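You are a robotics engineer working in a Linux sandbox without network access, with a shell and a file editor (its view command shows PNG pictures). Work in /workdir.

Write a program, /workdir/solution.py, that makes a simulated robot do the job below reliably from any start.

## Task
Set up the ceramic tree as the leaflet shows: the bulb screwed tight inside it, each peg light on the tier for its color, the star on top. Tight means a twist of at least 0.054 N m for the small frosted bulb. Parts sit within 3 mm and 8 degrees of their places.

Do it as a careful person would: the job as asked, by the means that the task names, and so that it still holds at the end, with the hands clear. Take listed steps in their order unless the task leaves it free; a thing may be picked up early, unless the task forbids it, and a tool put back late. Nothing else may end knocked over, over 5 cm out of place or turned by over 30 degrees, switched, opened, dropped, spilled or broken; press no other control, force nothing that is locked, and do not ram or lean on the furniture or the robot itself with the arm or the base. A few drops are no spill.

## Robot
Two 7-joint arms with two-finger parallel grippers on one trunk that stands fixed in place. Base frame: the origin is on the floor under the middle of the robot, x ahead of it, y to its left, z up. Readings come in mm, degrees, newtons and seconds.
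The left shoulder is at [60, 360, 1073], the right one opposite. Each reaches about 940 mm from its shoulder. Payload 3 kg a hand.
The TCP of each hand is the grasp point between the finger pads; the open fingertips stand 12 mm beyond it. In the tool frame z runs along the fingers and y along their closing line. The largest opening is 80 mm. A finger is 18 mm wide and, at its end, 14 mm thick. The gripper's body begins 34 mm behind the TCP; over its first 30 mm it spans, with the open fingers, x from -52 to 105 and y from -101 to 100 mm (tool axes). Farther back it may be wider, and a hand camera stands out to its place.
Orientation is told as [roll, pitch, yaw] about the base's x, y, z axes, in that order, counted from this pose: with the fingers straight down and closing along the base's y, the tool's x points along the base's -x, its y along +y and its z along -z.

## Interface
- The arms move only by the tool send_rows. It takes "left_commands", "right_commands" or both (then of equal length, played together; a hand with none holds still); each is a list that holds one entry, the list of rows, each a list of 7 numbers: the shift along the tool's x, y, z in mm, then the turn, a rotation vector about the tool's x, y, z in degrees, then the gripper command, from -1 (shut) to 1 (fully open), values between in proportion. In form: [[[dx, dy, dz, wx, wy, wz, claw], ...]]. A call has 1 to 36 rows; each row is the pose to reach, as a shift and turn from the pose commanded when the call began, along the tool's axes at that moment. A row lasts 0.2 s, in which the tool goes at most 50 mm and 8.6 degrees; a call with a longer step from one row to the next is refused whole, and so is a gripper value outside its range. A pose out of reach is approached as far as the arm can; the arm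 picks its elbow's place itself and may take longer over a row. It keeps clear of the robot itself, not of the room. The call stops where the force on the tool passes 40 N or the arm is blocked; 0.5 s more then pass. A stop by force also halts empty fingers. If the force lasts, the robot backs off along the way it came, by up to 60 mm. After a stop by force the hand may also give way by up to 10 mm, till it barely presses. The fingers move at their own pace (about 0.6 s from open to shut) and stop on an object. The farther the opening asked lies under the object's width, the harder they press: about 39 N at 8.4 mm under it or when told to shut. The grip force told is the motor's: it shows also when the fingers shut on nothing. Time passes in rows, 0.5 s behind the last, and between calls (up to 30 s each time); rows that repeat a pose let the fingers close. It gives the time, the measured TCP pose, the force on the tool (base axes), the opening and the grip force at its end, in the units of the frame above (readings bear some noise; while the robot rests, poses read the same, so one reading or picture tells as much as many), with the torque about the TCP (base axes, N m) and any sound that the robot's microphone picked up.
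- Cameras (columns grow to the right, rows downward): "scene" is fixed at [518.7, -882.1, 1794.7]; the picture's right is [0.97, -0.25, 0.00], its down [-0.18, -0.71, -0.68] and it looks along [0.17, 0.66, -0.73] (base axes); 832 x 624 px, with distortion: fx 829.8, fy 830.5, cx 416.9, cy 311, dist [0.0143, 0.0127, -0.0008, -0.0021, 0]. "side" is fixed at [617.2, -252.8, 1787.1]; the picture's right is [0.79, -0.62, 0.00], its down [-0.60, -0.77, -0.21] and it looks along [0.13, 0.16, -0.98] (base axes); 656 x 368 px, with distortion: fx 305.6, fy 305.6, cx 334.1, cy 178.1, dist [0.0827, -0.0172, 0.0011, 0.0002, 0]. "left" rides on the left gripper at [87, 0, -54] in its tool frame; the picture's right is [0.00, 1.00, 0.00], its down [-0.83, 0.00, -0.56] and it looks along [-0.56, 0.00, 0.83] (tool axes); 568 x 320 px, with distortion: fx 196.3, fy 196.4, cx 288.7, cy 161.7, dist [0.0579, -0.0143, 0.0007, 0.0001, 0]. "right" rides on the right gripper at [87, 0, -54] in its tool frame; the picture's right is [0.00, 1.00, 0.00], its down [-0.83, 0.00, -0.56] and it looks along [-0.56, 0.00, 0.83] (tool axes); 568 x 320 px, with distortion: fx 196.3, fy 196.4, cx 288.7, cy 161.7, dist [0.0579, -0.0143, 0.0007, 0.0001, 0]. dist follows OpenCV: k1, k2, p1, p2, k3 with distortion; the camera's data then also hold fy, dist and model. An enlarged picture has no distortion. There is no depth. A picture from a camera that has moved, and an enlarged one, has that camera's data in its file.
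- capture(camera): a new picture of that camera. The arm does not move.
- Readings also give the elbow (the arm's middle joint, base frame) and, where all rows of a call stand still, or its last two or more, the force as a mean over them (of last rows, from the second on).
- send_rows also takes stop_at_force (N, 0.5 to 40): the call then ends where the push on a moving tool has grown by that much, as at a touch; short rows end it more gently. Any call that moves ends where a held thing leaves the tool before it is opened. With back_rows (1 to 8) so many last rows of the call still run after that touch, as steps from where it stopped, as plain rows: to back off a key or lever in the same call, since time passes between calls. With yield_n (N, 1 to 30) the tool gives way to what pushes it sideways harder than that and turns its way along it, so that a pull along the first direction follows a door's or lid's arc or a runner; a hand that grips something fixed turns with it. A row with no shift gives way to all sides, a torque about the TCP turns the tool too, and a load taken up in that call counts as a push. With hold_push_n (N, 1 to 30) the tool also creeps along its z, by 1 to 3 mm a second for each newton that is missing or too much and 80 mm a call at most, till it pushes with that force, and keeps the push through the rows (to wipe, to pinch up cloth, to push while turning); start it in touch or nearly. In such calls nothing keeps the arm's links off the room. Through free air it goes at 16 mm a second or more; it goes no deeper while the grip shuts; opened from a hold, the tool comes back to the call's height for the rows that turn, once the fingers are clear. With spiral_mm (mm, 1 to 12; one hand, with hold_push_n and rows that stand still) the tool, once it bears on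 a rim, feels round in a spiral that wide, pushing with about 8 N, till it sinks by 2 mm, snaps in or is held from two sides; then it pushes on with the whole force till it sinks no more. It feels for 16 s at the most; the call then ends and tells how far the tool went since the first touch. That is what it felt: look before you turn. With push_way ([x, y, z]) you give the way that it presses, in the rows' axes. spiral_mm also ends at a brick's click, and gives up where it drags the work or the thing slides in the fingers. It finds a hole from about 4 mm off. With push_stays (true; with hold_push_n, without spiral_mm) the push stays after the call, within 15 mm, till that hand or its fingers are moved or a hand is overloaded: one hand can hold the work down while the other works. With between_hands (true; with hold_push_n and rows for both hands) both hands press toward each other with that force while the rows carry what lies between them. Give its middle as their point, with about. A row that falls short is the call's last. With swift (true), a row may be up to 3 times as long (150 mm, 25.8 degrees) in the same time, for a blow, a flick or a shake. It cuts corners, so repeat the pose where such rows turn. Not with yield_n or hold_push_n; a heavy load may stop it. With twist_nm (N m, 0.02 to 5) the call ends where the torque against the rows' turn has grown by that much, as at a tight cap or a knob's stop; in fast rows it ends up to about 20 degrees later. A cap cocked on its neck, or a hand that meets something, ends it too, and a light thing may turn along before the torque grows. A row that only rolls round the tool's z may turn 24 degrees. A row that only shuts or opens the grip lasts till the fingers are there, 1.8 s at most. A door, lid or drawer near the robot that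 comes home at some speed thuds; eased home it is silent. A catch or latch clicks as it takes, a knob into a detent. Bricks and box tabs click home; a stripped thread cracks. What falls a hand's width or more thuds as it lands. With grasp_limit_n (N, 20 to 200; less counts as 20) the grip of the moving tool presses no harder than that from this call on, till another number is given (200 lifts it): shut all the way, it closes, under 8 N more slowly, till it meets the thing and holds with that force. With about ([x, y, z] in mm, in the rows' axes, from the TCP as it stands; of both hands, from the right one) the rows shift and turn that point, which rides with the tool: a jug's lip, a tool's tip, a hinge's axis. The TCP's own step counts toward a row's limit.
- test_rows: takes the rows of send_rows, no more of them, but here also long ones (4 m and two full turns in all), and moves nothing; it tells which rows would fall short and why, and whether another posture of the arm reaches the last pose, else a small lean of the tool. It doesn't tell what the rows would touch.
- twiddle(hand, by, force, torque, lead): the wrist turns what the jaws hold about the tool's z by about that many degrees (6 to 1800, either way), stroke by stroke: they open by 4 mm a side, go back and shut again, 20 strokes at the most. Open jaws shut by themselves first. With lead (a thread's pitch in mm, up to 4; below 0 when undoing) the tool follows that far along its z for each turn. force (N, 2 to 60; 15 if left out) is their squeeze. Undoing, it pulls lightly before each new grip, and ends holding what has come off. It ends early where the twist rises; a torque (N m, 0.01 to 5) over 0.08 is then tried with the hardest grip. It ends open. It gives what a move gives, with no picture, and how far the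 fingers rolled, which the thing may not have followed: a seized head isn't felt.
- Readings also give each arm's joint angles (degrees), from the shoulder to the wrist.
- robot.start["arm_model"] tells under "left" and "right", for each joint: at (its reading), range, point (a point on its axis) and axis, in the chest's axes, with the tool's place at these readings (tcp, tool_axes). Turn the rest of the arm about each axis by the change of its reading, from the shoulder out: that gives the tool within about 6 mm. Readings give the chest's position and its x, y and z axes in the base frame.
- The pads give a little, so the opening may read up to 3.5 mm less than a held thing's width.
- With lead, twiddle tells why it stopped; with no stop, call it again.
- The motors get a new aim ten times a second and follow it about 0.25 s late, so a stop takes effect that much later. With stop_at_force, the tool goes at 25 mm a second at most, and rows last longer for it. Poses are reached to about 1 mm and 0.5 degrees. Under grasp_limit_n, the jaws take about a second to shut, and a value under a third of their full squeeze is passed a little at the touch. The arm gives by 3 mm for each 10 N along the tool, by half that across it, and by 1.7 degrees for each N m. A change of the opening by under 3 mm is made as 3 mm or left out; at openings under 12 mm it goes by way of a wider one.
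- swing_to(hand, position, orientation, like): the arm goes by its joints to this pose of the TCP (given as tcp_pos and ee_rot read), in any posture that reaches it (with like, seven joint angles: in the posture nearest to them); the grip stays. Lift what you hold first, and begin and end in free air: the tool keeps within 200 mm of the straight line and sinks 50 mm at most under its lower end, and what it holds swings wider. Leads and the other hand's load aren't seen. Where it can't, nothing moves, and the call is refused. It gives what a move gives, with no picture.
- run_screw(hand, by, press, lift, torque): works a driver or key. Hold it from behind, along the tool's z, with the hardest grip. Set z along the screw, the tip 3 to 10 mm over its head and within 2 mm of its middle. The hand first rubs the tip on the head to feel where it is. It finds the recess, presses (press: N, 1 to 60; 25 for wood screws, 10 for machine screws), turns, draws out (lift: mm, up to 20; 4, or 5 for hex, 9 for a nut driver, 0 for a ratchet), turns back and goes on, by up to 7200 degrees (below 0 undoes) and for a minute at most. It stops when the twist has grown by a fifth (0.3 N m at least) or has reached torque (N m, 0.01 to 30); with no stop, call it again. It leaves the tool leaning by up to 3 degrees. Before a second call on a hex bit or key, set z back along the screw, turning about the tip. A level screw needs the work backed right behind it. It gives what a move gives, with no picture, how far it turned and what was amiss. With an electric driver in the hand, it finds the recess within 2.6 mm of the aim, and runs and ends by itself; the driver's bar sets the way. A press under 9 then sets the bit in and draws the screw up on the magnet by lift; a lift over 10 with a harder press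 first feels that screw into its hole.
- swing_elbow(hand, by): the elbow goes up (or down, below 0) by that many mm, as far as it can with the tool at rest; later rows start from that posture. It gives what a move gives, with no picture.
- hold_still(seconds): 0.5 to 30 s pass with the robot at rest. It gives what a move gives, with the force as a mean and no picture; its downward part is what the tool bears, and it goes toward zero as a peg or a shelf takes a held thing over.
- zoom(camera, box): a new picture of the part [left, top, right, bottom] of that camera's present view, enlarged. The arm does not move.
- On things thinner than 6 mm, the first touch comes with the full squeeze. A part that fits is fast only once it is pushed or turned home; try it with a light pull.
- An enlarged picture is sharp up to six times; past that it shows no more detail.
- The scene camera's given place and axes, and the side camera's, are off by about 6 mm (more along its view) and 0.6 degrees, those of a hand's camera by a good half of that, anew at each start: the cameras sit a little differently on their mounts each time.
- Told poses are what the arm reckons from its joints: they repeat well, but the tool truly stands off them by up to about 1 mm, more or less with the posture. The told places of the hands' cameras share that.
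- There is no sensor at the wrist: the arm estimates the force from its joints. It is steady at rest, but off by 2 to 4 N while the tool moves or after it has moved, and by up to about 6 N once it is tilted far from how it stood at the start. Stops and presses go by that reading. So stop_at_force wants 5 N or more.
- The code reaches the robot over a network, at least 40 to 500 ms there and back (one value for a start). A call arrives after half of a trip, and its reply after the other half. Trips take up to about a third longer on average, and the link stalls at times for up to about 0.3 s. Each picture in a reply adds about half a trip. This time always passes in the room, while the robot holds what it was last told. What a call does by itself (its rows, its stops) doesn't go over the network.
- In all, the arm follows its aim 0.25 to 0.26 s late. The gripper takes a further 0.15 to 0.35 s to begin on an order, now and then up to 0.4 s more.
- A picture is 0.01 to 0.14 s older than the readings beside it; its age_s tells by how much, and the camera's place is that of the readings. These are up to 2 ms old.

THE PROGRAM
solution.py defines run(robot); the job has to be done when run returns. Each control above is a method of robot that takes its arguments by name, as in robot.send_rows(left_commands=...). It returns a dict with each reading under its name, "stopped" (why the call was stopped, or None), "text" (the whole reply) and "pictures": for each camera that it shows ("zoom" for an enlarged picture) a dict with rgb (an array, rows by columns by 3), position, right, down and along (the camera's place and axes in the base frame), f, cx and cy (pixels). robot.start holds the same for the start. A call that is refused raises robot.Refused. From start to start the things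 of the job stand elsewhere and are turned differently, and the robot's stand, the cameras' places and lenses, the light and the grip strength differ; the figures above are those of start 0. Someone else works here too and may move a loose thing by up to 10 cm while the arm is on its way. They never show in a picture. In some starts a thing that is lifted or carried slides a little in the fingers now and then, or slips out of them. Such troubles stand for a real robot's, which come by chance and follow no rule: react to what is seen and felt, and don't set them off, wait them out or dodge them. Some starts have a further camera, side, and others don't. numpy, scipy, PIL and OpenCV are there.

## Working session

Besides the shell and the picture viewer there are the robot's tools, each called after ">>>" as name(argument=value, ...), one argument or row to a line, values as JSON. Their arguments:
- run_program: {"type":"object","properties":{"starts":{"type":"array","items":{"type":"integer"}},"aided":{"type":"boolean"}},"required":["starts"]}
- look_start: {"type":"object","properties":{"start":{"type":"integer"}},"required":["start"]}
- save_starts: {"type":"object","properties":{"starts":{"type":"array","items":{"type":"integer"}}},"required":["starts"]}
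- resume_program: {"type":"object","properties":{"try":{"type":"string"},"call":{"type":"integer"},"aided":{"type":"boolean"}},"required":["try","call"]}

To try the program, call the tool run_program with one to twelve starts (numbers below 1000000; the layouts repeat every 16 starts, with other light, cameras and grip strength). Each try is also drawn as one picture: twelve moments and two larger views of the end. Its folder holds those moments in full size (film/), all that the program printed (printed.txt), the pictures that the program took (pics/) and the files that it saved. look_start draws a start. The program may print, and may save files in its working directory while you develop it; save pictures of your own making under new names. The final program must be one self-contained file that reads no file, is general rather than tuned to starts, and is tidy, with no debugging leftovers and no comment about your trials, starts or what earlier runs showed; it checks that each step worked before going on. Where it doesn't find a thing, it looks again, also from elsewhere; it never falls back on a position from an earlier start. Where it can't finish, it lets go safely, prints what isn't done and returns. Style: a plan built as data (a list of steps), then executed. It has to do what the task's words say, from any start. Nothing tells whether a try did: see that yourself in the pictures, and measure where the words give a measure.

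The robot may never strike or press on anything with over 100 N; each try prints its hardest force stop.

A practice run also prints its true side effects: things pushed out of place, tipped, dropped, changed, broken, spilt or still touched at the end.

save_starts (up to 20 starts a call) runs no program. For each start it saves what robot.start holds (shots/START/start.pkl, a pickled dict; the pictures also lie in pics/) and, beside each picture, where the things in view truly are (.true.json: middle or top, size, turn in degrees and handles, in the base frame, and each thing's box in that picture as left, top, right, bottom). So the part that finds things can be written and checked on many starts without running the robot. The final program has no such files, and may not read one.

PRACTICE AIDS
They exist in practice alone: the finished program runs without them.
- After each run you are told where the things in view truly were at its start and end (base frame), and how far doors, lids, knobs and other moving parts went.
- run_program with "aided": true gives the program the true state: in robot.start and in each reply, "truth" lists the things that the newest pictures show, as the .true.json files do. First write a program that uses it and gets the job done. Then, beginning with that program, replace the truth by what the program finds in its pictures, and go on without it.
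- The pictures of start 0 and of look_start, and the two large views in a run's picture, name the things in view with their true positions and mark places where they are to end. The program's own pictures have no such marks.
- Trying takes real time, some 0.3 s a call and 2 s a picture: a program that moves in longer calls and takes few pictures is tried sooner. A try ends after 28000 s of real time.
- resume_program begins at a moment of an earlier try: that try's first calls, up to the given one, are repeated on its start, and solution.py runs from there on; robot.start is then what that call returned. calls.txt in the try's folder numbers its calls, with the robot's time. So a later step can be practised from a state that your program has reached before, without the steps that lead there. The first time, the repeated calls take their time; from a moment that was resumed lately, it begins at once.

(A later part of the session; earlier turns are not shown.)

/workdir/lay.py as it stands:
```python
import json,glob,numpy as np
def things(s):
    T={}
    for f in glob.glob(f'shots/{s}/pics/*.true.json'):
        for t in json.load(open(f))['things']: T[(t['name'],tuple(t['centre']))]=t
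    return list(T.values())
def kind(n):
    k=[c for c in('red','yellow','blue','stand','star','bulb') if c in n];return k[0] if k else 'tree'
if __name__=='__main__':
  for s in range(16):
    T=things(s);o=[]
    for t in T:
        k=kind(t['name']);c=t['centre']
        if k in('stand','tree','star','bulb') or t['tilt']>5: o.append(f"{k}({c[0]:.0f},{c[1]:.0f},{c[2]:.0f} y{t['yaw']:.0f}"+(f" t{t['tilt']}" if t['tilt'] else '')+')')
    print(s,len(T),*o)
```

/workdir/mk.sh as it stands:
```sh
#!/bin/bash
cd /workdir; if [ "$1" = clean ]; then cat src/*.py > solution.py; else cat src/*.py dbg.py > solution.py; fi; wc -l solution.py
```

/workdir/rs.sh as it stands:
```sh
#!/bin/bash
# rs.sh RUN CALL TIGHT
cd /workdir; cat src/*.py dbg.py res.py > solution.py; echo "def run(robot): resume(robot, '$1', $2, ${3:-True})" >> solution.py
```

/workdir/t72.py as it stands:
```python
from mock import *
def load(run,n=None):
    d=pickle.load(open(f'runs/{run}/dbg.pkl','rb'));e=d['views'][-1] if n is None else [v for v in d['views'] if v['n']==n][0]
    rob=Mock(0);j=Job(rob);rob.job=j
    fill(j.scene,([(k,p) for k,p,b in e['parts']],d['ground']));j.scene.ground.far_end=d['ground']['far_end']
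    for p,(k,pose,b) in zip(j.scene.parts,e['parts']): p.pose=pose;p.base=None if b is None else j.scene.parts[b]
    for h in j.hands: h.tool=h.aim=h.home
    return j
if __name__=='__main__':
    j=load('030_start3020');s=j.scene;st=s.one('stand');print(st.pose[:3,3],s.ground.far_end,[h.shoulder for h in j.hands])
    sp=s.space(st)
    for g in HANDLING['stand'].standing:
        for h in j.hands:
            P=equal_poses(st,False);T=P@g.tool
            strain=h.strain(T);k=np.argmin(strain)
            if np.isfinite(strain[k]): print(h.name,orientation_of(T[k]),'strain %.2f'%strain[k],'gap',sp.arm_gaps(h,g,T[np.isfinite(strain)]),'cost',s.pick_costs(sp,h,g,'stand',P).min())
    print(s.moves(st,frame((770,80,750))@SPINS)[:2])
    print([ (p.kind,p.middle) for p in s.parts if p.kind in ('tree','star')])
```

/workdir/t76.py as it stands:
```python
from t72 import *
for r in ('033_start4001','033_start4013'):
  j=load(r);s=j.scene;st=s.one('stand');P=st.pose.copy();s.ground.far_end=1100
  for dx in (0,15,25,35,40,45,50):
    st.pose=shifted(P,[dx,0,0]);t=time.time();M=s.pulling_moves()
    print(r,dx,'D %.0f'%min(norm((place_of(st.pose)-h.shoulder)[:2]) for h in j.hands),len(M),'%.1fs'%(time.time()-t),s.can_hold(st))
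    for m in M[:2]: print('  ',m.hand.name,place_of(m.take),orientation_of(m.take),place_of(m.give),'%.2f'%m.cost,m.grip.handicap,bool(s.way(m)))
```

```bash
cd /workdir; sed -n 130,290p src/a_geometry.py; cat src/d_arms.py
```

```text
def ball_ring(radius, height, size):
    return balls_at(ring(radius, height, int(np.ceil(2 * np.pi * radius / size))), size)


def lowest_point(poses, balls):
    return np.min(carry(poses, balls[:, :3])[..., 2] - balls[:, 3], axis=-1)


def ball_row(*profile):
    return np.array([[0, 0, height, radius] for height, radius in profile], float)


# ------------------------------------------------------------------------------------------------ the kit

@dataclass
class Shape:
    """A part in its own frame: the origin is at its foot, z runs up its axis."""
    pieces: list    # (colour, points of a convex piece): what it looks like
    cores: list     # (colour, balls inside it): what to search for
    balls: np.ndarray   # balls that fill it: what to keep clear of
    middle: float   # the height of its thickest place
    lookalikes: tuple = ()      # turns after which it looks much the same from afar


@dataclass
class Tier:
    """A white star-shaped rim of the tree with the holes that stand on its tips."""
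    colour: str
    holes: int
    tips: int
    phase: float
    tip_radius: float
    notch_radius: float
    height: float
    hole_radius: float
    hole_height: float

    def rim(self, angles):
        """The line where the green glaze meets the white rim."""
        from_tip = np.abs(wrapped(angles - self.phase, 360 / self.tips)) * self.tips / 180
        share = np.interp(from_tip, np.linspace(0, 1, 6), [1, 0.78, 0.49, 0.232, 0.058, 0])
        radius = self.notch_radius + share * (self.tip_radius - self.notch_radius)
        turn = np.radians(angles)
        return np.c_[radius * np.cos(turn), radius * np.sin(turn), np.full(len(turn), self.height)]

    def mouths(self):
        return ring(self.hole_radius, self.hole_height, self.holes, self.phase)


TIERS = [
    Tier("red", 5, 10, 54, 83.6, 66.9, 28.4, 78.2, 38.4),
    Tier("yellow", 4, 8, 45, 63.7, 50.9, 74.3, 58.0, 84.1),
    Tier("blue", 3, 6, 30, 44.8, 35.7, 118.2, 39.1, 128.0),
    Tier("star", 1, 6, 30, 25.7, 21.5, 159.2, 0.0, 196.7),
]
PEG_COLOURS = ("red", "yellow", "blue")
BIG_PARTS = ("stand", "tree")
STEM = 11.0             # how deep a peg or the star sinks into its hole
TREE_SEAT = 34.0        # the tree's foot above the stand's
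RIM_TOP, SOCKET_TOP = 42.5, 48.0
BULB_LOOSE = 42.0       # the bulb's foot above the stand's before and after it is screwed in
BULB_HOME = 34.0
BULB_LEAD = 2.6
BULB_TWIST = 0.054
STAND_DOTS = ring(55.3, 20.5, 12)
BOARD_LOW, BOARD_HIGH = 9.0, 22.0


def peg_shape(colour):
    balls = ball_row((2.4, 2.4), (6, 2.4), (9.5, 2.4), (15, 5.6), (18, 5.9), (22, 5.8), (26, 5.0), (30, 4.2),
                     (34, 2.6), (37.5, 1.4))
    stem = lathe((0, 1.4), (1, 2.4), (11, 2.4))
    body = lathe((11, 4.9), (14, 5.8), (22, 5.9), (30.5, 4.3), (39, 0.9))
    return Shape([(colour, stem), (colour, body)], [(colour, balls[1:9] * [1, 1, 1, 0.85])], balls, 19.0,
                 (frame(39 * UP, roll=180),))


def bulb_shape():
    base = ball_row((5, 5), (8.5, 5.7), (12, 5.7))
    glass = ball_row((20, 7), (26, 10), (31, 11), (36, 10.7), (42, 8), (48, 5))
    pieces = [("brass", lathe((0, 0.8), (0.7, 2.6), (2.2, 4.3), (4.3, 5.5), (15.7, 5.5))),
              ("white", lathe((16, 5.7), (25, 10.9), (37, 11), (52, 4.6), (53, 3.1)))]
    cores = [("white", glass * [1, 1, 1, 0.7]), ("brass", base * [1, 1, 1, 0.6])]
    return Shape(pieces, cores, np.vstack([base, glass]), 31.0)


def star_shape():
    middle, side = 37.2 * UP, np.array([0, 1, 0])
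    tips, notches = ring(21, 0, 5, 90)[:, [0, 2, 1]], ring(10, 0, 5, 54)[:, [0, 2, 1]]
    pieces = []
    for k, tip in enumerate(tips):
        arm = np.array([tip, tip * 0.93, notches[k], notches[(k + 1) % 5], [0, 0, 0]])
        half = np.outer([3.2, 3.75, 3.75, 3.75, 3.75], side)
        pieces.append(("yellow", middle + np.vstack([arm + half, arm - half])))
    pieces += [("yellow", lathe(*profile)) for profile in
               ([(0, 1.4), (1, 2.4), (11, 2.4)], [(11, 6), (14, 6)], [(14, 4), (28, 4)])]
    inner = balls_at(middle + np.vstack([tips * 0.3, tips * 0.6]), 4.0)
    balls = np.vstack([inner, balls_at(middle + tips * 0.85, 4.0), ball_row((5, 2.4), (13, 6), (20, 4), (26, 4))])
    cores = [("yellow", np.vstack([ball_row((37.2, 4)), inner]) * [1, 1, 1, 0.7])]
    return Shape(pieces, cores, balls, 37.2, [frame(middle, pitch=72 * k) @ frame(-middle) for k in range(1, 5)])


def stand_shape():
    pieces = [("black", lathe((34, 11), (SOCKET_TOP, 11))), ("white", lathe((0, 66), (12, 66), (RIM_TOP, 44.5)))]
    balls = [ball_ring(*row) for row in
             ((59, 7, 7), (42, 9, 9), (24, 9, 9), (6, 9, 9), (50, 18, 8),
             (41.2, 31, 4), (41.2, 39, 3.5), (31, 27, 7), (19, 27, 7), (6, 43, 5))]
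    return Shape(pieces, [], np.vstack(balls), 41.0)


def tree_shape():
    pieces, balls = [], []
    for tier, above in zip(TIERS, [66.0, 110.0, 152.0, 185.0]):
        rim = tier.rim(tier.phase + np.arange(tier.tips * 8) * 45 / tier.tips)
        skirt = rim * [1.05, 1.05, 1] - 7 * UP
        pieces.append(("green", np.vstack([rim, skirt, ring(tier.notch_radius / 2, above, 12)])))
        balls.append(balls_at(rim - 4 * UP, 4.5))
        balls += [balls_at(rim[::2] * [share, share, 1] + rise * UP, 6.0) for share, rise in ((0.8, 4), (0.62, 15))]
        if tier.hole_radius:
            balls += [balls_at(tier.mouths() - sink * UP, 6.5) for sink in (5, 9)]
    pieces += [("green", lathe((0, 36.5), (25, 36.5))), ("green", lathe((184, 9), (197, 9)))]
    balls += [ball_ring(30, 8, 7), ball_ring(5, 193, 4), ball_row((187, 9))]
    return Shape(pieces, [], np.vstack(balls), 80.0)


SHAPES = {**{colour: peg_shape(colour) for colour in PEG_COLOURS},
          "bulb": bulb_shape(), "star": star_shape(), "stand": stand_shape(), "tree": tree_shape()}


@dataclass(eq=False)
class Part:
    kind: str
    pose: np.ndarray
    base: "Part" = None     # the part that it has been set into
    examined: bool = False  # whether it was looked at closely where it is now
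    past: tuple = ()        # the places that it was picked up from

    @property
    def shape(self):
        return SHAPES[self.kind]

    @property
    def middle(self):
        return carry(self.pose, self.shape.middle * UP)

    @property
    def upright(self):
        return tilt_of(self.pose) < 12

    def balls(self):
        return balls_at(carry(self.pose, self.shape.balls[:, :3]), self.shape.balls[:, 3])

    def lowest(self):
        return lowest_point(self.pose, self.shape.balls)

    def hulls(self):
        return [carry(self.pose, points) for _, points in self.shape.pieces]


def hulls_of(parts):
    return [hull for part in parts for hull in part.hulls()]


# ------------------------------------------------------------------------------------------------ arms

UPPER_ARM, FOREARM, WRIST_OFFSET, HAND_LENGTH = 326.6, 392.7, 88.0, 207.0
# Parts of a hand's picture as (left, top, right, bottom), in focal lengths from its centre.
WIDE_WINDOW = (-0.793, -0.651, 0.796, 0.246)    # shows the table but not the fingers
FINGER_WINDOW = (-0.482, 0.175, 0.485, 0.72)


class Trouble(Exception):
    """Something did not go as planned."""


def camera_of(picture):
    camera, axes = frame(picture["position"]), [picture[way] for way in ("right", "down", "along")]
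    camera[:3, :3] = Rotation.from_matrix(np.transpose(axes)).as_matrix()
    return camera


class Hand:
    """One arm with its gripper and camera."""

    def __init__(self, robot, name):
        self.robot, self.name, self.side = robot, name, 1 if name == "left" else -1
        self.shoulder = np.add(robot.start["chest position"], robot.start["arm_model"][name]["point"][1])
        self.home = tool_frame(self.shoulder + [430, 90 * self.side, 30])
        self.note(robot.start)
        self.aim = self.tool    # the pose that the arm holds to, which is what rows count from
        self.lens = robot.start["pictures"][name]
        self.mount = inv(self.tool) @ camera_of(self.lens)
        self.gain = self.home_joints = None
        self.opening = min(self.width, 80.0)
        self.grip = Grip(np.eye(4), 0, air=50)
        self.load = self.grasp = self.source = None
        self.way_out, self.mishaps = [], []

    def note(self, reply):
        self.reply = reply
        self.tool = tool_frame(self.reading("tcp_pos"), self.reading("ee_rot"))
        self.width = float(self.reading("width"))

    def reading(self, name):
        return np.array(self.reply[f"{self.name}_{name}"], float)

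    def call(self, control, **arguments):
        try:
            reply = getattr(self.robot, control)(**arguments)
        except self.robot.Refused as refusal:
            raise Trouble(f"{control} was refused: {refusal}") from refusal
        if "clock" in reply:
            self.note(reply)
        return reply

    def wrist(self, tools, swing=0.0):
        """Roughly where the wrist joint is for these tool poses, and its axis; the arm may swing it round the tool."""
        along = axis_of(tools)
        flange = place_of(tools) - HAND_LENGTH * along
        axis = unit(np.cross(flange - self.shoulder, along))
        axis = axis * np.cos(np.radians(swing)) + np.cross(along, axis) * np.sin(np.radians(swing))
        return flange - WRIST_OFFSET * np.cross(along, axis), axis

    def joints(self, tools):
        """Roughly where the wrist and the elbow are for these tool poses."""
        wrist = self.wrist(tools)[0] - self.shoulder
        span, line = norm(wrist, axis=-1, keepdims=True), unit(wrist)
        run = (UPPER_ARM ** 2 - FOREARM ** 2 + span ** 2) / (2 * span)
        elbow = line * run + unit(UP - line * line[..., 2:]) * np.sqrt(np.maximum(UPPER_ARM ** 2 - run ** 2, 0))
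        return self.shoulder + wrist, self.shoulder + elbow

    def middle_yaw(self, tools):
        """The yaw at which the last joint is in the middle of its range."""
        return bearing(place_of(tools) - self.shoulder) - 45 * self.side

    def roll(self, tools):
        return wrapped(bearing(-tools[..., :3, 0]) - self.middle_yaw(tools))

    def strain(self, tools):
        """How awkward these poses are for the arm: near 0 at ease, infinite out of reach."""
        wrist, elbow = self.joints(tools)
        span, roll = norm(wrist - self.shoulder, axis=-1), np.abs(self.roll(tools))
        forward = np.sum(axis_of(tools) * unit((wrist - self.shoulder) * [1, 1, 0]), axis=-1)
        bend = elevation(wrist - elbow) + np.degrees(np.arctan2(-axis_of(tools)[..., 2], forward)) - 12
        cost = np.interp(span, [680, 704, 716], [0, 0.6, 2]) + (roll / 150) ** 4 + np.maximum(5 - bend, 0) / 50
        return np.where((span < 716) & (roll < 152) & (bend > -24), cost, np.inf)

    @contextmanager
    def minding(self, tool):
        """Remembers this tool pose if there is trouble."""
        try:
            yield
        except Trouble:
            self.mishaps.append(tool)
            raise

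    def wariness(self, tools):
        """A cost for poses like those at which something went wrong before."""
        gaps = [apart(tools, mishap) for mishap in self.mishaps]
        return sum(1.2 * np.exp(-(shift / 25) ** 2 - (turn / 20) ** 2) for shift, turn in gaps)

    def path(self, stops, step, turn):
        """Poses on eased straight legs from the first stop through the others, at most `step` and `turn` apart."""
        stops = np.array(stops)
        values = np.c_[place_of(stops), orientation_of(stops)[:, :2], self.middle_yaw(stops) + self.roll(stops)]
        legs = []
        for start, end in zip(values, values[1:]):
            count = int(1.5 * max(norm(end[:3] - start[:3]) / step, norm(end[3:] - start[3:]) / turn)) + 1
            share = np.arange(1, count + 1)[:, None] / count
            legs.append(start + (end - start) * share ** 2 * (3 - 2 * share))
        values = np.vstack(legs)
        poses = shifted(np.tile(np.eye(4), (len(values), 1, 1)), values[:, :3])
        poses[:, :3, :3] = Rotation.from_euler("xyz", values[:, 3:], degrees=True).as_matrix()
        return poses @ FINGERS_DOWN

    def rows(self, poses):
        relative = inv(self.aim) @ np.array(poses)
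        turns = Rotation.from_matrix(relative[:, :3, :3]).as_rotvec(degrees=True)
        for before, turn in zip(turns, turns[1:]):
            if norm(turn - before) > 180:
                turn -= 360 * unit(turn)
        return np.c_[place_of(relative), turns, np.full(len(turns), self.opening / 40 - 1)]

    def act(self, control, **arguments):
        """Runs a control after which the arm holds to where it has come."""
        reply = self.call(control, **arguments)
        self.aim = self.tool
        return reply

    def send(self, poses, **options):
        """Sends poses as rows, and tells why the arm stopped if it did."""
        short = max(apart(self.tool, poses[-1])) < 25
        stopped = self.act("send_rows", **{f"{self.name}_commands": [self.rows(poses).tolist()]}, **options)["stopped"]
        if not (stopped or "hold_push_n" in options):
            if short or self.force() > 7:
                self.aim = poses[-1]
            elif self.miss(poses[-1]) < 2.5:
                self.aim = blend(poses[-1], self.tool, 0.25)
        return stopped

    def can_follow(self, stops):
        poses = self.path([self.tool, *stops], 60, 25)
        rows = self.rows(poses)[np.unique(np.linspace(0, len(poses) - 1, 36).round().astype(int))]
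        with suppress(Trouble):
            reply = self.call("test_rows", **{f"{self.name}_commands": [rows.tolist()]})
            return f"{self.name} hand would fall short" not in reply
        return True

    def force(self):
        return norm(self.reading("contact_force"))

    def miss(self, tool):
        return norm(place_of(self.tool) - place_of(tool))

    def at_home(self):
        return max(apart(self.tool, self.home)) < 13

    def move(self, *stops, speed=40.0, exact=False):
        """Goes through the stops at up to `speed` mm a row; if `exact`, it makes up for what it missed the last by."""
        poses = [*self.path([self.tool, *stops], speed, 8.0), stops[-1], stops[-1]]
        while poses:
            count = np.sum(np.cumsum(norm(self.rows(poses[:36])[:, 3:6], axis=1) > 170) == 0)
            stopped = self.send(poses[:count])
            if self.load and (self.width < 3 or "left the tool" in (stopped or "")):
                kind, self.load = self.load.kind, None
                raise Trouble(f"the {kind} part slipped out of the fingers")
            if stopped or self.miss(poses[count - 1]) > 12 or self.force() > 22:
                raise Trouble(f"the {self.name} arm was held up")
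            poses = poses[count:]
        if exact and self.miss(stops[-1]) > 1.1:
            self.aim = self.tool
            self.send([stops[-1]] * 2)

    def feel_to(self, tool):
        """Goes slowly to a pose, or till the tool touches something."""
        self.send(self.path([self.tool, tool], max(3, self.miss(tool) / 20), 8.0), stop_at_force=7)

    def set_fingers(self, opening, **options):
        self.opening = opening
        self.send([self.aim] * 4, **options)

    def ease_posture(self):
        """At home: brings the joints back to how they first stood there."""
        joints = self.reading("joint angles")
        if self.home_joints is None:
            self.home_joints = joints
        elif np.abs(joints - self.home_joints).max() > 15:
            self.act("swing_to", hand=self.name, position=place_of(self.home).tolist(), orientation=[0, 0, 0],
                     like=self.home_joints.tolist())

    def zoom(self, window):
        box = np.multiply(window, self.lens["f"]) + [self.lens["cx"], self.lens["cy"]] * 2
        picture = self.call("zoom", camera=self.name, box=box.round().astype(int).tolist())["pictures"]["zoom"]
        if self.gain is None:
            self.gain = 1 / table_colour(picture["rgb"].astype(np.float32))
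        load = Part(self.load.kind, self.tool @ self.grasp).hulls() if self.load else []
        return View(picture, self.tool @ self.mount, self.tool, self.gain, self.width, load)

    def look(self, points, margin):
        """An enlarged picture that shows these points and `margin` mm round them."""
        local = carry(inv(self.tool @ self.mount), points)
        depth = np.maximum(local[:, 2:], 30)
        low, high = ((local[:, :2] - margin) / depth).min(0), ((local[:, :2] + margin) / depth).max(0)
        corner, size = np.divide([(-self.lens["cx"], -self.lens["cy"]), self.lens["rgb"].shape[1::-1]], self.lens["f"])
        half = size * np.clip(np.max((high - low) / size), 1 / 6, 1) / 2
        middle = np.clip((low + high) / 2, corner + half, corner + size - half)
        return self.zoom([*(middle - half), *(middle + half)])

    def calibrate(self):
        """Finds how the camera truly sits on the gripper, and tells whether that worked."""
        if self.gain is None:
            self.zoom(WIDE_WINDOW)
        mount, agreed = true_mount(self.zoom(FINGER_WINDOW))
        if agreed > 0.6:
            self.mount = mount
        return agreed > 0.6
```

```bash
cd /workdir; ./mk.sh; OMP_NUM_THREADS=1 timeout 200 python3 t76.py 2>&1 | tail -40; (OMP_NUM_THREADS=1 timeout 3000 python3 mock.py 0,1,2,3,4,5,6,7 > tmp/mockA.txt 2>&1 &) ; (OMP_NUM_THREADS=1 timeout 3000 python3 mock.py 8,9,10,11,12,13,14,15 > tmp/mockB.txt 2>&1 &) ; sleep 300; tail -20 tmp/mockA.txt tmp/mockB.txt
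```

```text
2451 solution.py
033_start4001 0 D 901 16 0.2s False
   right [875.3 -55.9 804.6] [ -0.  -42.   20.5] [851.8 -64.7 804.6] 0.63 0.0 True
   right [873.5 -48.2 804.6] [   0.    42.  -174.5] [848.6 -50.6 804.6] 1.20 0.5 True
033_start4001 15 D 915 20 0.1s False
   right [890.2 -55.8 804.6] [  0.  -42.   20.1] [866.7 -64.4 804.6] 0.57 0.0 True
   right [886.9 -48.1 804.3] [   0.    50.  -174.9] [862.  -50.4 804.3] 1.48 0.5 True
033_start4001 25 D 924 21 0.1s False
   right [900.2 -55.7 804.6] [ -0.  -42.   19.9] [876.7 -64.2 804.6] 1.48 0.0 True
   right [898.5 -47.9 804.6] [  0.  -42.    4.9] [873.5 -50.  804.6] 1.87 0.0 True
033_start4001 35 D 934 0 0.1s False
033_start4001 40 D 938 0 0.1s False
033_start4001 45 D 943 0 0.1s False
033_start4001 50 D 948 0 0.1s False
033_start4013 0 D 907 22 0.2s False
   left [878.   45.9 803.1] [  0. -42. -21.] [854.6  54.8 803.1] 0.38 0.0 True
   left [876.1  38.1 803.1] [  0. -42.  -6.] [851.3  40.7 803.1] 0.48 0.0 True
033_start4013 15 D 921 23 0.1s False
   left [892.9  45.7 803.1] [  0.  -42.  -20.7] [869.5  54.5 803.1] 1.14 0.0 True
   left [891.1  38.  803.1] [  0.  -42.   -5.7] [866.2  40.4 803.1] 1.52 0.0 True
033_start4013 25 D 930 6 0.1s False
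   left [899.5  38.  802.8] [  0.   50.  174.6] [874.6  40.4 802.8] 2.78 0.5 True
   left [901.4  46.2 802.8] [  0.   50.  159.6] [878.   54.9 802.8] 3.51 0.5 True
033_start4013 35 D 940 0 0.1s False
033_start4013 40 D 944 0 0.1s False
033_start4013 45 D 949 0 0.1s False
033_start4013 50 D 954 0 0.1s Falsetail: option used in invalid context -- 2
```

```bash
cd /workdir; sleep 240; cat tmp/mockA.txt; echo; cat tmp/mockB.txt; pgrep -f mock.py
```

```text
The tree is set up.
0 OK site [669.9  50.  750.9] t22 calls 319 rows 3187 Rblue~0.2 Lbulb~2.9 Lstan~0.9 Lbulb>1.2 Rred~5.0 Ltree>0.0 Rred>1.2 Rred>0.3 Rred>0.6 Rtree>0.4 Rred>0.3 Rred>3.4 Ryell>0.4 Lyell>0.4 Ltree>0.3 Ryell>1.2 Ryell>1.2 Rblue>1.3 Rblue>1.3 Rblue~3.0 Rtree>0.2 Rblue>2.5 Lstar>0.0
The tree is set up.
1 OK site [640.  20. 752.] t7 calls 286 rows 2695 Rred~0.4 Rblue~0.6 Rstan~0.2 Lbulb>2.6 Ltree>0.0 Rred>0.3 Lred>0.4 Rred>1.2 Rred>0.6 Rtree>0.2 Rred>0.3 Lyell>0.4 Ryell>1.1 Ryell>1.2 Rtree>0.2 Ryell>0.4 Rblue>0.6 Rblue>1.0 Ltree>0.3 Rblue>2.1 Lstar>0.1
The tree is set up.
2 OK site [750.1  90.  750.3] t10 calls 293 rows 2767 Rbulb~2.8 Ryell~2.2 Lstan~1.1 Lbulb>2.3 Ltree>0.0 Rred>0.8 Rred>0.5 Lred>1.9 Ltree>0.3 Rred>0.3 Rred>0.4 Ryell>1.0 Lyell>0.3 Ryell>1.3 Ltree>0.2 Ryell>2.1 Rblue>0.6 Lblue>0.5 Ltree>0.2 Rblue>1.4 Lstar>0.4
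The tree is set up.
3 OK site [700.1 110.  751.5] t18 calls 289 rows 2707 Ryell~0.1 Rbulb~5.2 Lstan~0.4 Rbulb>1.6 Ltree>0.0 Rred>0.4 Rred>1.1 Rred>0.8 Lred>0.7 Ltree>0.2 Rred>0.3 Ryell>0.5 Ryell>0.3 Lyell>1.9 Ltree>0.1 Lyell>1.6 Rblue>0.7 Lblue>0.7 Ltree>0.1 Rblue>1.2 Lstar>0.1
The tree is set up.
4 OK site [669.9  20.  750.4] t10 calls 302 rows 3000 Lbulb~2.9 Rred~0.8 Rred~5.3 Rstan~0.9 Lbulb>1.7 Ltree>0.0 Rred>0.7 Rred>0.5 Rred>0.7 Ltree>0.4 Rred>0.3 Rred>0.5 Ryell>0.9 Ryell>1.4 Ryell>1.8 Ltree>0.2 Ryell>0.3 Lblue>0.6 Rblue>0.5 Ltree>0.2 Rblue>1.3 Lstar>0.0
The tree is set up.
5 OK site [769.9 110.  751.5] t21 calls 300 rows 2923 Rred~3.4 Rred~2.2 Lbulb~5.9 Lstan~0.2 Rbulb>1.4 Ltree>0.2 Rred>0.4 Lred>1.3 Lred>0.4 Ltree>0.9 Rred>0.3 Rred>0.4 Ryell>0.6 Lyell>1.8 Lyell>1.9 Ltree>0.6 Ryell>0.3 Lblue>0.7 Rblue>2.6 Ltree>0.5 Lblue>1.5 Lstar>0.4
The tree is set up.
6 OK site [740.   30.  749.5] t9 calls 291 rows 2716 Rblue~0.1 Lbulb~2.8 Lstan~0.7 Lbulb>1.4 Ltree>0.3 Rred>0.6 Lred>0.4 Rred>1.3 Ltree>0.9 Lred>0.6 Rred>0.3 Ryell>0.4 Ryell>0.3 Ltree>1.0 Ryell>1.1 Ryell>1.3 Rblue>0.7 Ltree>1.3 Rblue>1.3 Rblue>1.0 Lstar>0.3
The tree is set up.
7 OK site [729.9  80.  750.4] t6 calls 268 rows 2463 Lbulb~2.1 Lstan~0.4 Lbulb>1.2 Ltree>0.0 Rred>0.6 Rred>0.5 Lred>1.2 Lred>1.1 Ltree>0.1 Rred>0.3 Lyell>0.4 Ryell>1.1 Ryell>1.3 Ltree>0.2 Ryell>0.5 Lblue>0.7 Rblue>1.4 Lblue>1.5 Lstar>0.2

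The tree is set up.
8 OK site [710.    0.  748.6] t9 calls 287 rows 2675 Lred~0.3 Rblue~0.0 Rbulb~4.1 Rstan~0.9 Rbulb>1.9 Ltree>0.0 Rred>1.0 Rred>0.6 Lred>0.6 Lred>0.7 Rtree>0.2 Rred>1.2 Ryell>1.1 Ryell>1.6 Ryell>1.1 Lyell>0.9 Rblue>0.6 Lblue>0.6 Rtree>0.1 Rblue>1.5 Lstar>0.4
The tree is set up.
9 OK site [629.8 -10.  749.1] t14 calls 315 rows 3025 Ryell~0.2 Lbulb~1.9 Rblue~0.1 Rred~0.4 Rred~2.2 Rstan~0.6 Lbulb>1.4 Ltree>0.0 Rred>0.3 Lred>0.5 Rred>1.3 Rred>2.3 Rtree>0.3 Rred>3.1 Ryell>0.3 Ryell>0.9 Rtree>0.3 Ryell>1.1 Ryell>1.2 Rblue>0.6 Lblue>0.5 Rblue>2.0 Lstar>0.2
The tree is set up.
10 OK site [720.1  80.  749. ] t9 calls 299 rows 2765 Ryell~0.4 Rblue~0.3 Lbulb~2.4 Lstan~0.2 Lbulb>1.7 Ltree>0.0 Rred>0.6 Rred>0.5 Lred>0.3 Lred>2.7 Ltree>0.1 Rred>1.1 Ryell>0.5 Ryell>1.3 Lyell>1.3 Ltree>0.1 Ryell>0.3 Rblue>0.7 Rblue>2.0 Ltree>0.4 Rblue>0.5 Lstar>0.2
The tree is set up.
11 OK site [770.   90.  751.4] t8 calls 275 rows 2545 Lbulb~2.1 Lstan~0.5 Rbulb>2.4 Ltree>0.4 Rred>1.2 Rred>0.6 Lred>0.4 Ltree>1.1 Rred>1.0 Rred>0.4 Ryell>0.8 Ryell>1.5 Lyell>2.8 Ltree>1.1 Ryell>0.3 Rblue>1.0 Ltree>1.3 Rblue>1.3 Rblue>2.1 Lstar>0.9
The tree is set up.
12 OK site [770.   80.  750.5] t6 calls 265 rows 2483 Lstan~0.3 Lbulb>1.9 Ltree>0.5 Rred>0.7 Lred>0.5 Rred>1.1 Lred>1.8 Ltree>1.2 Rred>0.3 Lyell>0.9 Ryell>1.1 Lyell>0.3 Ltree>1.2 Ryell>1.2 Rblue>0.6 Lblue>0.7 Ltree>1.1 Rblue>1.4 Lstar>0.4
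The tree is set up.
13 OK site [770.1  80.  750.4] t8 calls 289 rows 2680 Ryell~0.1 Lbulb~2.9 Lstan~0.4 Rbulb>1.9 Ltree>0.5 Rred>0.5 Rred>0.5 Lred>1.5 Ltree>1.3 Rred>0.3 Rred>0.5 Ryell>0.7 Lyell>0.5 Ryell>1.9 Ltree>1.1 Lyell>3.2 Lblue>0.7 Rblue>0.7 Ltree>1.3 Rblue>1.5 Lstar>0.4
The tree is set up.
14 OK site [739.8  60.  749.7] t9 calls 308 rows 2926 Rred~0.2 Lred~0.1 Ryell~0.1 Rred~3.1 Lyell~0.7 Lstan~0.7 Lbulb>2.9 Ltree>0.0 Rred>1.9 Rred>0.4 Lred>0.3 Lred>2.0 Ltree>0.2 Rred>0.3 Ryell>1.1 Ryell>1.4 Lyell>0.4 Ltree>0.3 Lyell>0.3 Rblue>0.7 Lblue>1.2 Rblue>2.3 Rstar>0.3
The tree is set up.
15 OK site [730.1  40.  751.3] t37 calls 334 rows 3091 Lred~0.4 Ryell~0.0 Rred~4.1 Lbulb~6.2 Lstan~1.2 Lbulb>1.9 Ltree>0.0 Rred>0.4 Rred>0.4 Lred>0.5 Ltree>0.4 Rred>1.0 Ltree>0.1 Rred>3.0 Ryell>0.3 Ryell>1.3 Ltree>0.5 Ryell>1.0 Rblue~0.4 Ryell>0.6 Rblue>0.7 Rblue>2.6 Ltree>0.3 Rblue>1.2 Lstar>0.3
```

```bash
cd /workdir; cp -r src src_036; cat res.py; sed -n 62,74p runs/033_start4013/calls.txt | cut -c1-200; ./rs.sh 033_start4013 70 False; tail -3 solution.py
```

```text
def resume(robot, name, n, tight=True):
    first = pickle.load(open('/workdir/shots/0/start.pkl', 'rb'))
    d = pickle.load(open(f'/workdir/runs/{name}/dbg.pkl', 'rb')); e = [v for v in d['views'] if v['n'] <= n][-1]
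    class R:
        start = {**first, **{k: v for k, v in robot.start.items() if k != 'pictures'}}
        def __getattr__(s, k): return getattr(robot, k)
    init = Job.__init__
    def init2(j, r):
        init(j, r); s = j.scene
        for h in j.hands:
            h.mount = d['mounts'][h.name][0]; h.gain = [v['gain'] for v in d['views'] if v['hand'] == h.name][0]
        s.parts = [Part(k, p) for k, p, b in e['parts']]
        for p, (k, pose, b) in zip(s.parts, e['parts']): p.base = None if b is None else s.parts[b]
        g = s.ground = Ground.__new__(Ground); g.__dict__.update(d['ground']); B = []
        for b in g.boards:
            x = Board.__new__(Board); x.__dict__.update(b); B.append(x)
        g.boards = B; j.calibrated = True; j.tight = tight
        j.tree_origin = place_of([p for k, p in d['first'][0] if k == 'tree'][0])
    Job.__init__ = init2
    _dbg_run(R())
_dbg_run = run
62 136.2 s zoom
63 136.8 s test_rows
64 139.8 s send_rows
65 140.0 s zoom
66 142.2 s send_rows
67 142.4 s zoom
68 145.1 s send_rows
69 146.2 s send_rows
70 148.2 s send_rows
71 150.5 s send_rows
72 152.4 s send_rows
73 156.6 s send_rows
74 156.8 s zoom
    _dbg_run(R())
_dbg_run = run
def run(robot): resume(robot, '033_start4013', 70, False)
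```

>>> resume_program(
  try="033_start4013",
  call=70,
  aided=true,
)

```text
start 4013: the program ran to its end; ended at 1120 s after 496 calls; force stops 0; side effects: none; picture: runs/036_start4013/film.png
truly, at the start (base frame, mm): white tree stand middle [856.0, 62.0, 774.0], turned 0.0 degrees; green ceramic tree middle [748.0, 315.0, 857.0], turned -162.0 degrees; red peg light middle [650.0, 144.0, 769.0], turned 121.0 degrees; red peg light middle [710.0, -23.0, 769.0], turned 53.0 degrees; red peg light middle [676.0, -299.0, 769.0], turned 159.0 degrees; red peg light middle [733.0, -157.0, 780.0], turned -175.0 degrees; red peg light middle [608.0, -154.0, 769.0], turned -169.0 degrees; yellow peg light middle [660.0, 66.0, 769.0], turned -15.0 degrees; yellow peg light middle [783.0, -153.0, 780.0], turned -175.0 degrees; yellow peg light middle [717.0, 90.0, 769.0], turned -101.0 degrees; yellow peg light middle [737.0, -207.0, 780.0], turned -175.0 degrees; blue peg light middle [646.0, 22.0, 769.0], turned 150.0 degrees; blue peg light middle [669.0, -38.0, 769.0], turned -106.0 degrees; blue peg light middle [787.0, -203.0, 780.0], turned -175.0 degrees; gold tree star middle [608.0, 278.0, 791.0], turned -93.0 degrees; small frosted bulb middle [703.0, 171.0, 761.0], turned -174.0 degrees
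truly, at the end (base frame, mm): white tree stand middle [772.0, 80.0, 774.0], turned 29.0 degrees; green ceramic tree middle [774.0, 82.0, 882.0], turned 119.0 degrees; red peg light middle [757.0, 158.0, 830.0], turned 34.0 degrees; red peg light middle [695.0, 90.0, 830.0], turned -6.0 degrees; red peg light middle [740.0, 11.0, 830.0], turned 172.0 degrees; red peg light middle [841.0, 119.0, 830.0], turned 78.0 degrees; red peg light middle [830.0, 28.0, 830.0], turned -100.0 degrees; yellow peg light middle [756.0, 26.0, 876.0], turned 29.0 degrees; yellow peg light middle [828.0, 65.0, 876.0], turned -101.0 degrees; yellow peg light middle [717.0, 97.0, 876.0], turned -42.0 degrees; yellow peg light middle [788.0, 137.0, 876.0], turned 102.0 degrees; blue peg light middle [739.0, 101.0, 920.0], turned 119.0 degrees; blue peg light middle [806.0, 100.0, 920.0], turned 118.0 degrees; blue peg light middle [772.0, 42.0, 920.0], turned -169.0 degrees; gold tree star middle [772.0, 81.0, 999.0], turned -61.0 degrees; small frosted bulb middle [772.0, 80.0, 811.0], turned -147.0 degrees
Could not set the stand within reach: there is no room to set the stand part down as it is held.
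The tree is set up.
```

```bash
cd /workdir; ls runs | tail -5; tail -3 solution.py; grep -nE "MOVE|TROUBLE|SLIDE|WORLD|DRAW" runs/036_start4013/dbg.txt | cut -c1-220 | head -40; cat lg.sh
```

```text
033_start4014
033_start4015
034_start4001
035_start4001
036_start4013
    _dbg_run(R())
_dbg_run = run
def run(robot): resume(robot, '033_start4013', 70, False)
31:[  19  187.9] MOVE left stand park up [877.6  46.3 803.1] [ -0. -42. -21.] -> [854.2  55.3 803.1] [ -0. -42. -21.] cost 0.38 skew 0.0 w 0
37:[  25  201.3]   WORLD white tree stand [903.  35. 774.] -> [881.  43. 774.] tcp dist 39
42:[  28  205.2] MOVE left stand park up [881.4  42.8 800.2] [  0.  -38.  -17.7] -> [769.7  80.  799.4] [ -0. -38. -15.] cost 1.60 skew 0.0 w 22
53:[  38  221.7] TROUBLE run:2326 | bring_stand:2171 | transfer:2070 | place:2080 | set_down:1987 | hold_over:1975 there is no room to set the stand part down as it is held
92:[  64  274.3] MOVE left stand park up [882.8  44.9 799.6] [  0.   38.  169.8] -> [769.7  80.  799.6] [   0.   38. -135.] cost 1.84 skew 0.0 w 22
119:[  84  316.7] MOVE right bulb seat lying [597.4 -19.5 765.3] [ -0.   45.  166.4] -> [769.2  74.9 820.6] [  0.  -45.   75.7] cost 1.99 skew 0.0 w 22
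146:[ 108  367.9] MOVE left bulb park up [771.   81.1 828.1] [ 0.  0. -0.] -> [771.   81.1 828.1] [0. 0. 0.] cost 0.11 skew 0.0 w 22
153:[ 114  441.6]   WORLD small frosted bulb [770.  80. 818.] -> [770.  81. 811.] tcp dist 9
172:[ 129  479.5] MOVE left tree seat up [748.  314.5 955.1] [  0.    0.1 -41.5] -> [771.5  78.4 979.4] [  0.    0.  -60.3] cost 0.50 skew 0.0 w 18
193:[ 146  516.3] MOVE right red seat up [706.6 -28.1 775.8] [ -0. -26.  45.] -> [721.   10.6 837.7] [ -0.  -26.1  46.6] cost 0.48 skew 0.0 w 11.6
217:[ 166  545.9] MOVE right red seat up [644.1 142.5 776.3] [ -0. -26.  15.] -> [692.8 107.3 838.1] [ -0.  -26.1 -11.7] cost 0.54 skew 0.0 w 11.6
242:[ 188  582.4] MOVE left red seat up [ 728.1 -154.   787.7] [  0. -26. -30.] -> [772.8 164.9 838.8] [  0.2 -25.9 -76.6] cost 1.29 skew 0.0 w 11.6
266:[ 208  618.9] MOVE left tree seat up [773.   77.8 980.6] [-0.   0.1 -0.3] -> [772.8  77.7 980.6] [   0.     0.  -120.4] cost 1.68 skew 0.0 w 18
282:[ 221  645.3]   WORLD red peg light [740. 151. 834.] -> [742. 151. 830.] tcp dist 172
291:[ 226  655.5] MOVE right red seat up [ 607.3 -160.7  776.7] [  0. -26.  75.] -> [755.1  -3.9 838.1] [ -0.1 -26.   84.4] cost 0.29 skew 0.0 w 11.6
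316:[ 246  686.3] MOVE right red seat up [ 673.3 -305.2  776.8] [  0. -26.  60.] -> [688.6  71.8 838.3] [ -0.2 -26.   12.1] cost 0.49 skew 0.0 w 11.6
367:[ 286  745.5] MOVE right yellow seat up [655.5  62.7 776.8] [  0. -26.  30.] -> [710.1  64.1 884.3] [  0.1 -26.1  15.2] cost 0.64 skew 0.0 w 11.6
392:[ 308  782.4] MOVE left yellow seat up [596.9 104.8 777.1] [  0. -26. -60.] -> [754.4 143.2 884.5] [ -0.  -26.  -60.8] cost 0.49 skew 0.0 w 11.6
419:[ 329  817.3] MOVE right yellow seat up [ 782.4 -160.3  788.1] [  0. -26.  75.] -> [788.8  16.3 883.2] [  0.  -26.1  91.6] cost 1.84 skew 0.0 w 11.6
451:[ 350  853.9] MOVE left tree seat up [772.7  81.3 981.2] [   0.1   -0.1 -119.8] -> [772.8  81.  981.2] [  0.    0.  -30.4] cost 1.33 skew 0.0 w 18
468:[ 362  878.0]   WORLD green ceramic tree [774.  80. 886.] -> [772.  82. 882.] tcp dist 102
469:[ 362  878.0]   WORLD red peg light [701.  49. 834.] -> [700.  50. 830.] tcp dist 172
470:[ 362  878.0]   WORLD red peg light [780.   2. 834.] -> [779.   3. 830.] tcp dist 172
476:[ 365  880.1] MOVE left yellow seat up [ 732.2 -203.9  788.1] [  0. -31. -30.] -> [756.2 143.4 883.7] [  0.  -31.  -82.1] cost 3.02 skew 0.0 w 11.6
500:[ 386  920.2] MOVE right blue seat up [640.4  22.3 777.1] [  0. -26.   0.] -> [726.1  79.7 927.2] [  0.  -26.   -0.1] cost 0.64 skew 0.0 w 11.6
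525:[ 407  957.2] MOVE left blue seat up [663.3 -37.9 777.2] [  0. -26.   0.] -> [795.  121.5 928.2] [  -0.2  -26.  -106.4] cost 1.78 skew 0.0 w 11.6
548:[ 427  992.0] MOVE left tree seat up [772.2  80.  981.1] [ -0.    0.  -60.2] -> [772.1  80.1 981.1] [  0.    0.  -90.4] cost 1.26 skew 0.0 w 18
572:[ 445 1023.0] MOVE right blue seat up [ 786.2 -210.3  788. ] [  0. -26.  75.] -> [771.3  34.8 927.7] [ -0.1 -26.1  82.4] cost 1.33 skew 0.0 w 11.6
596:[ 466 1059.8] MOVE left star seat up [607.9 277.9 801.2] [  0.  -15.  -92.4] -> [ 772.7   81.4 1009.5] [  0.1 -15.  -61. ] cost 0.28 skew 0.0 w 8
#!/bin/bash
awk -v a=$2 -v b=$3 '{n=substr($0,2,4)+0} n>=a&&n<=b' runs/$1*/dbg.txt | grep -v "^\[.*\]       [a-z]* \[.*tilt [0-9]* " | grep -v "      miss" | cut -c1-${W:-200}
```

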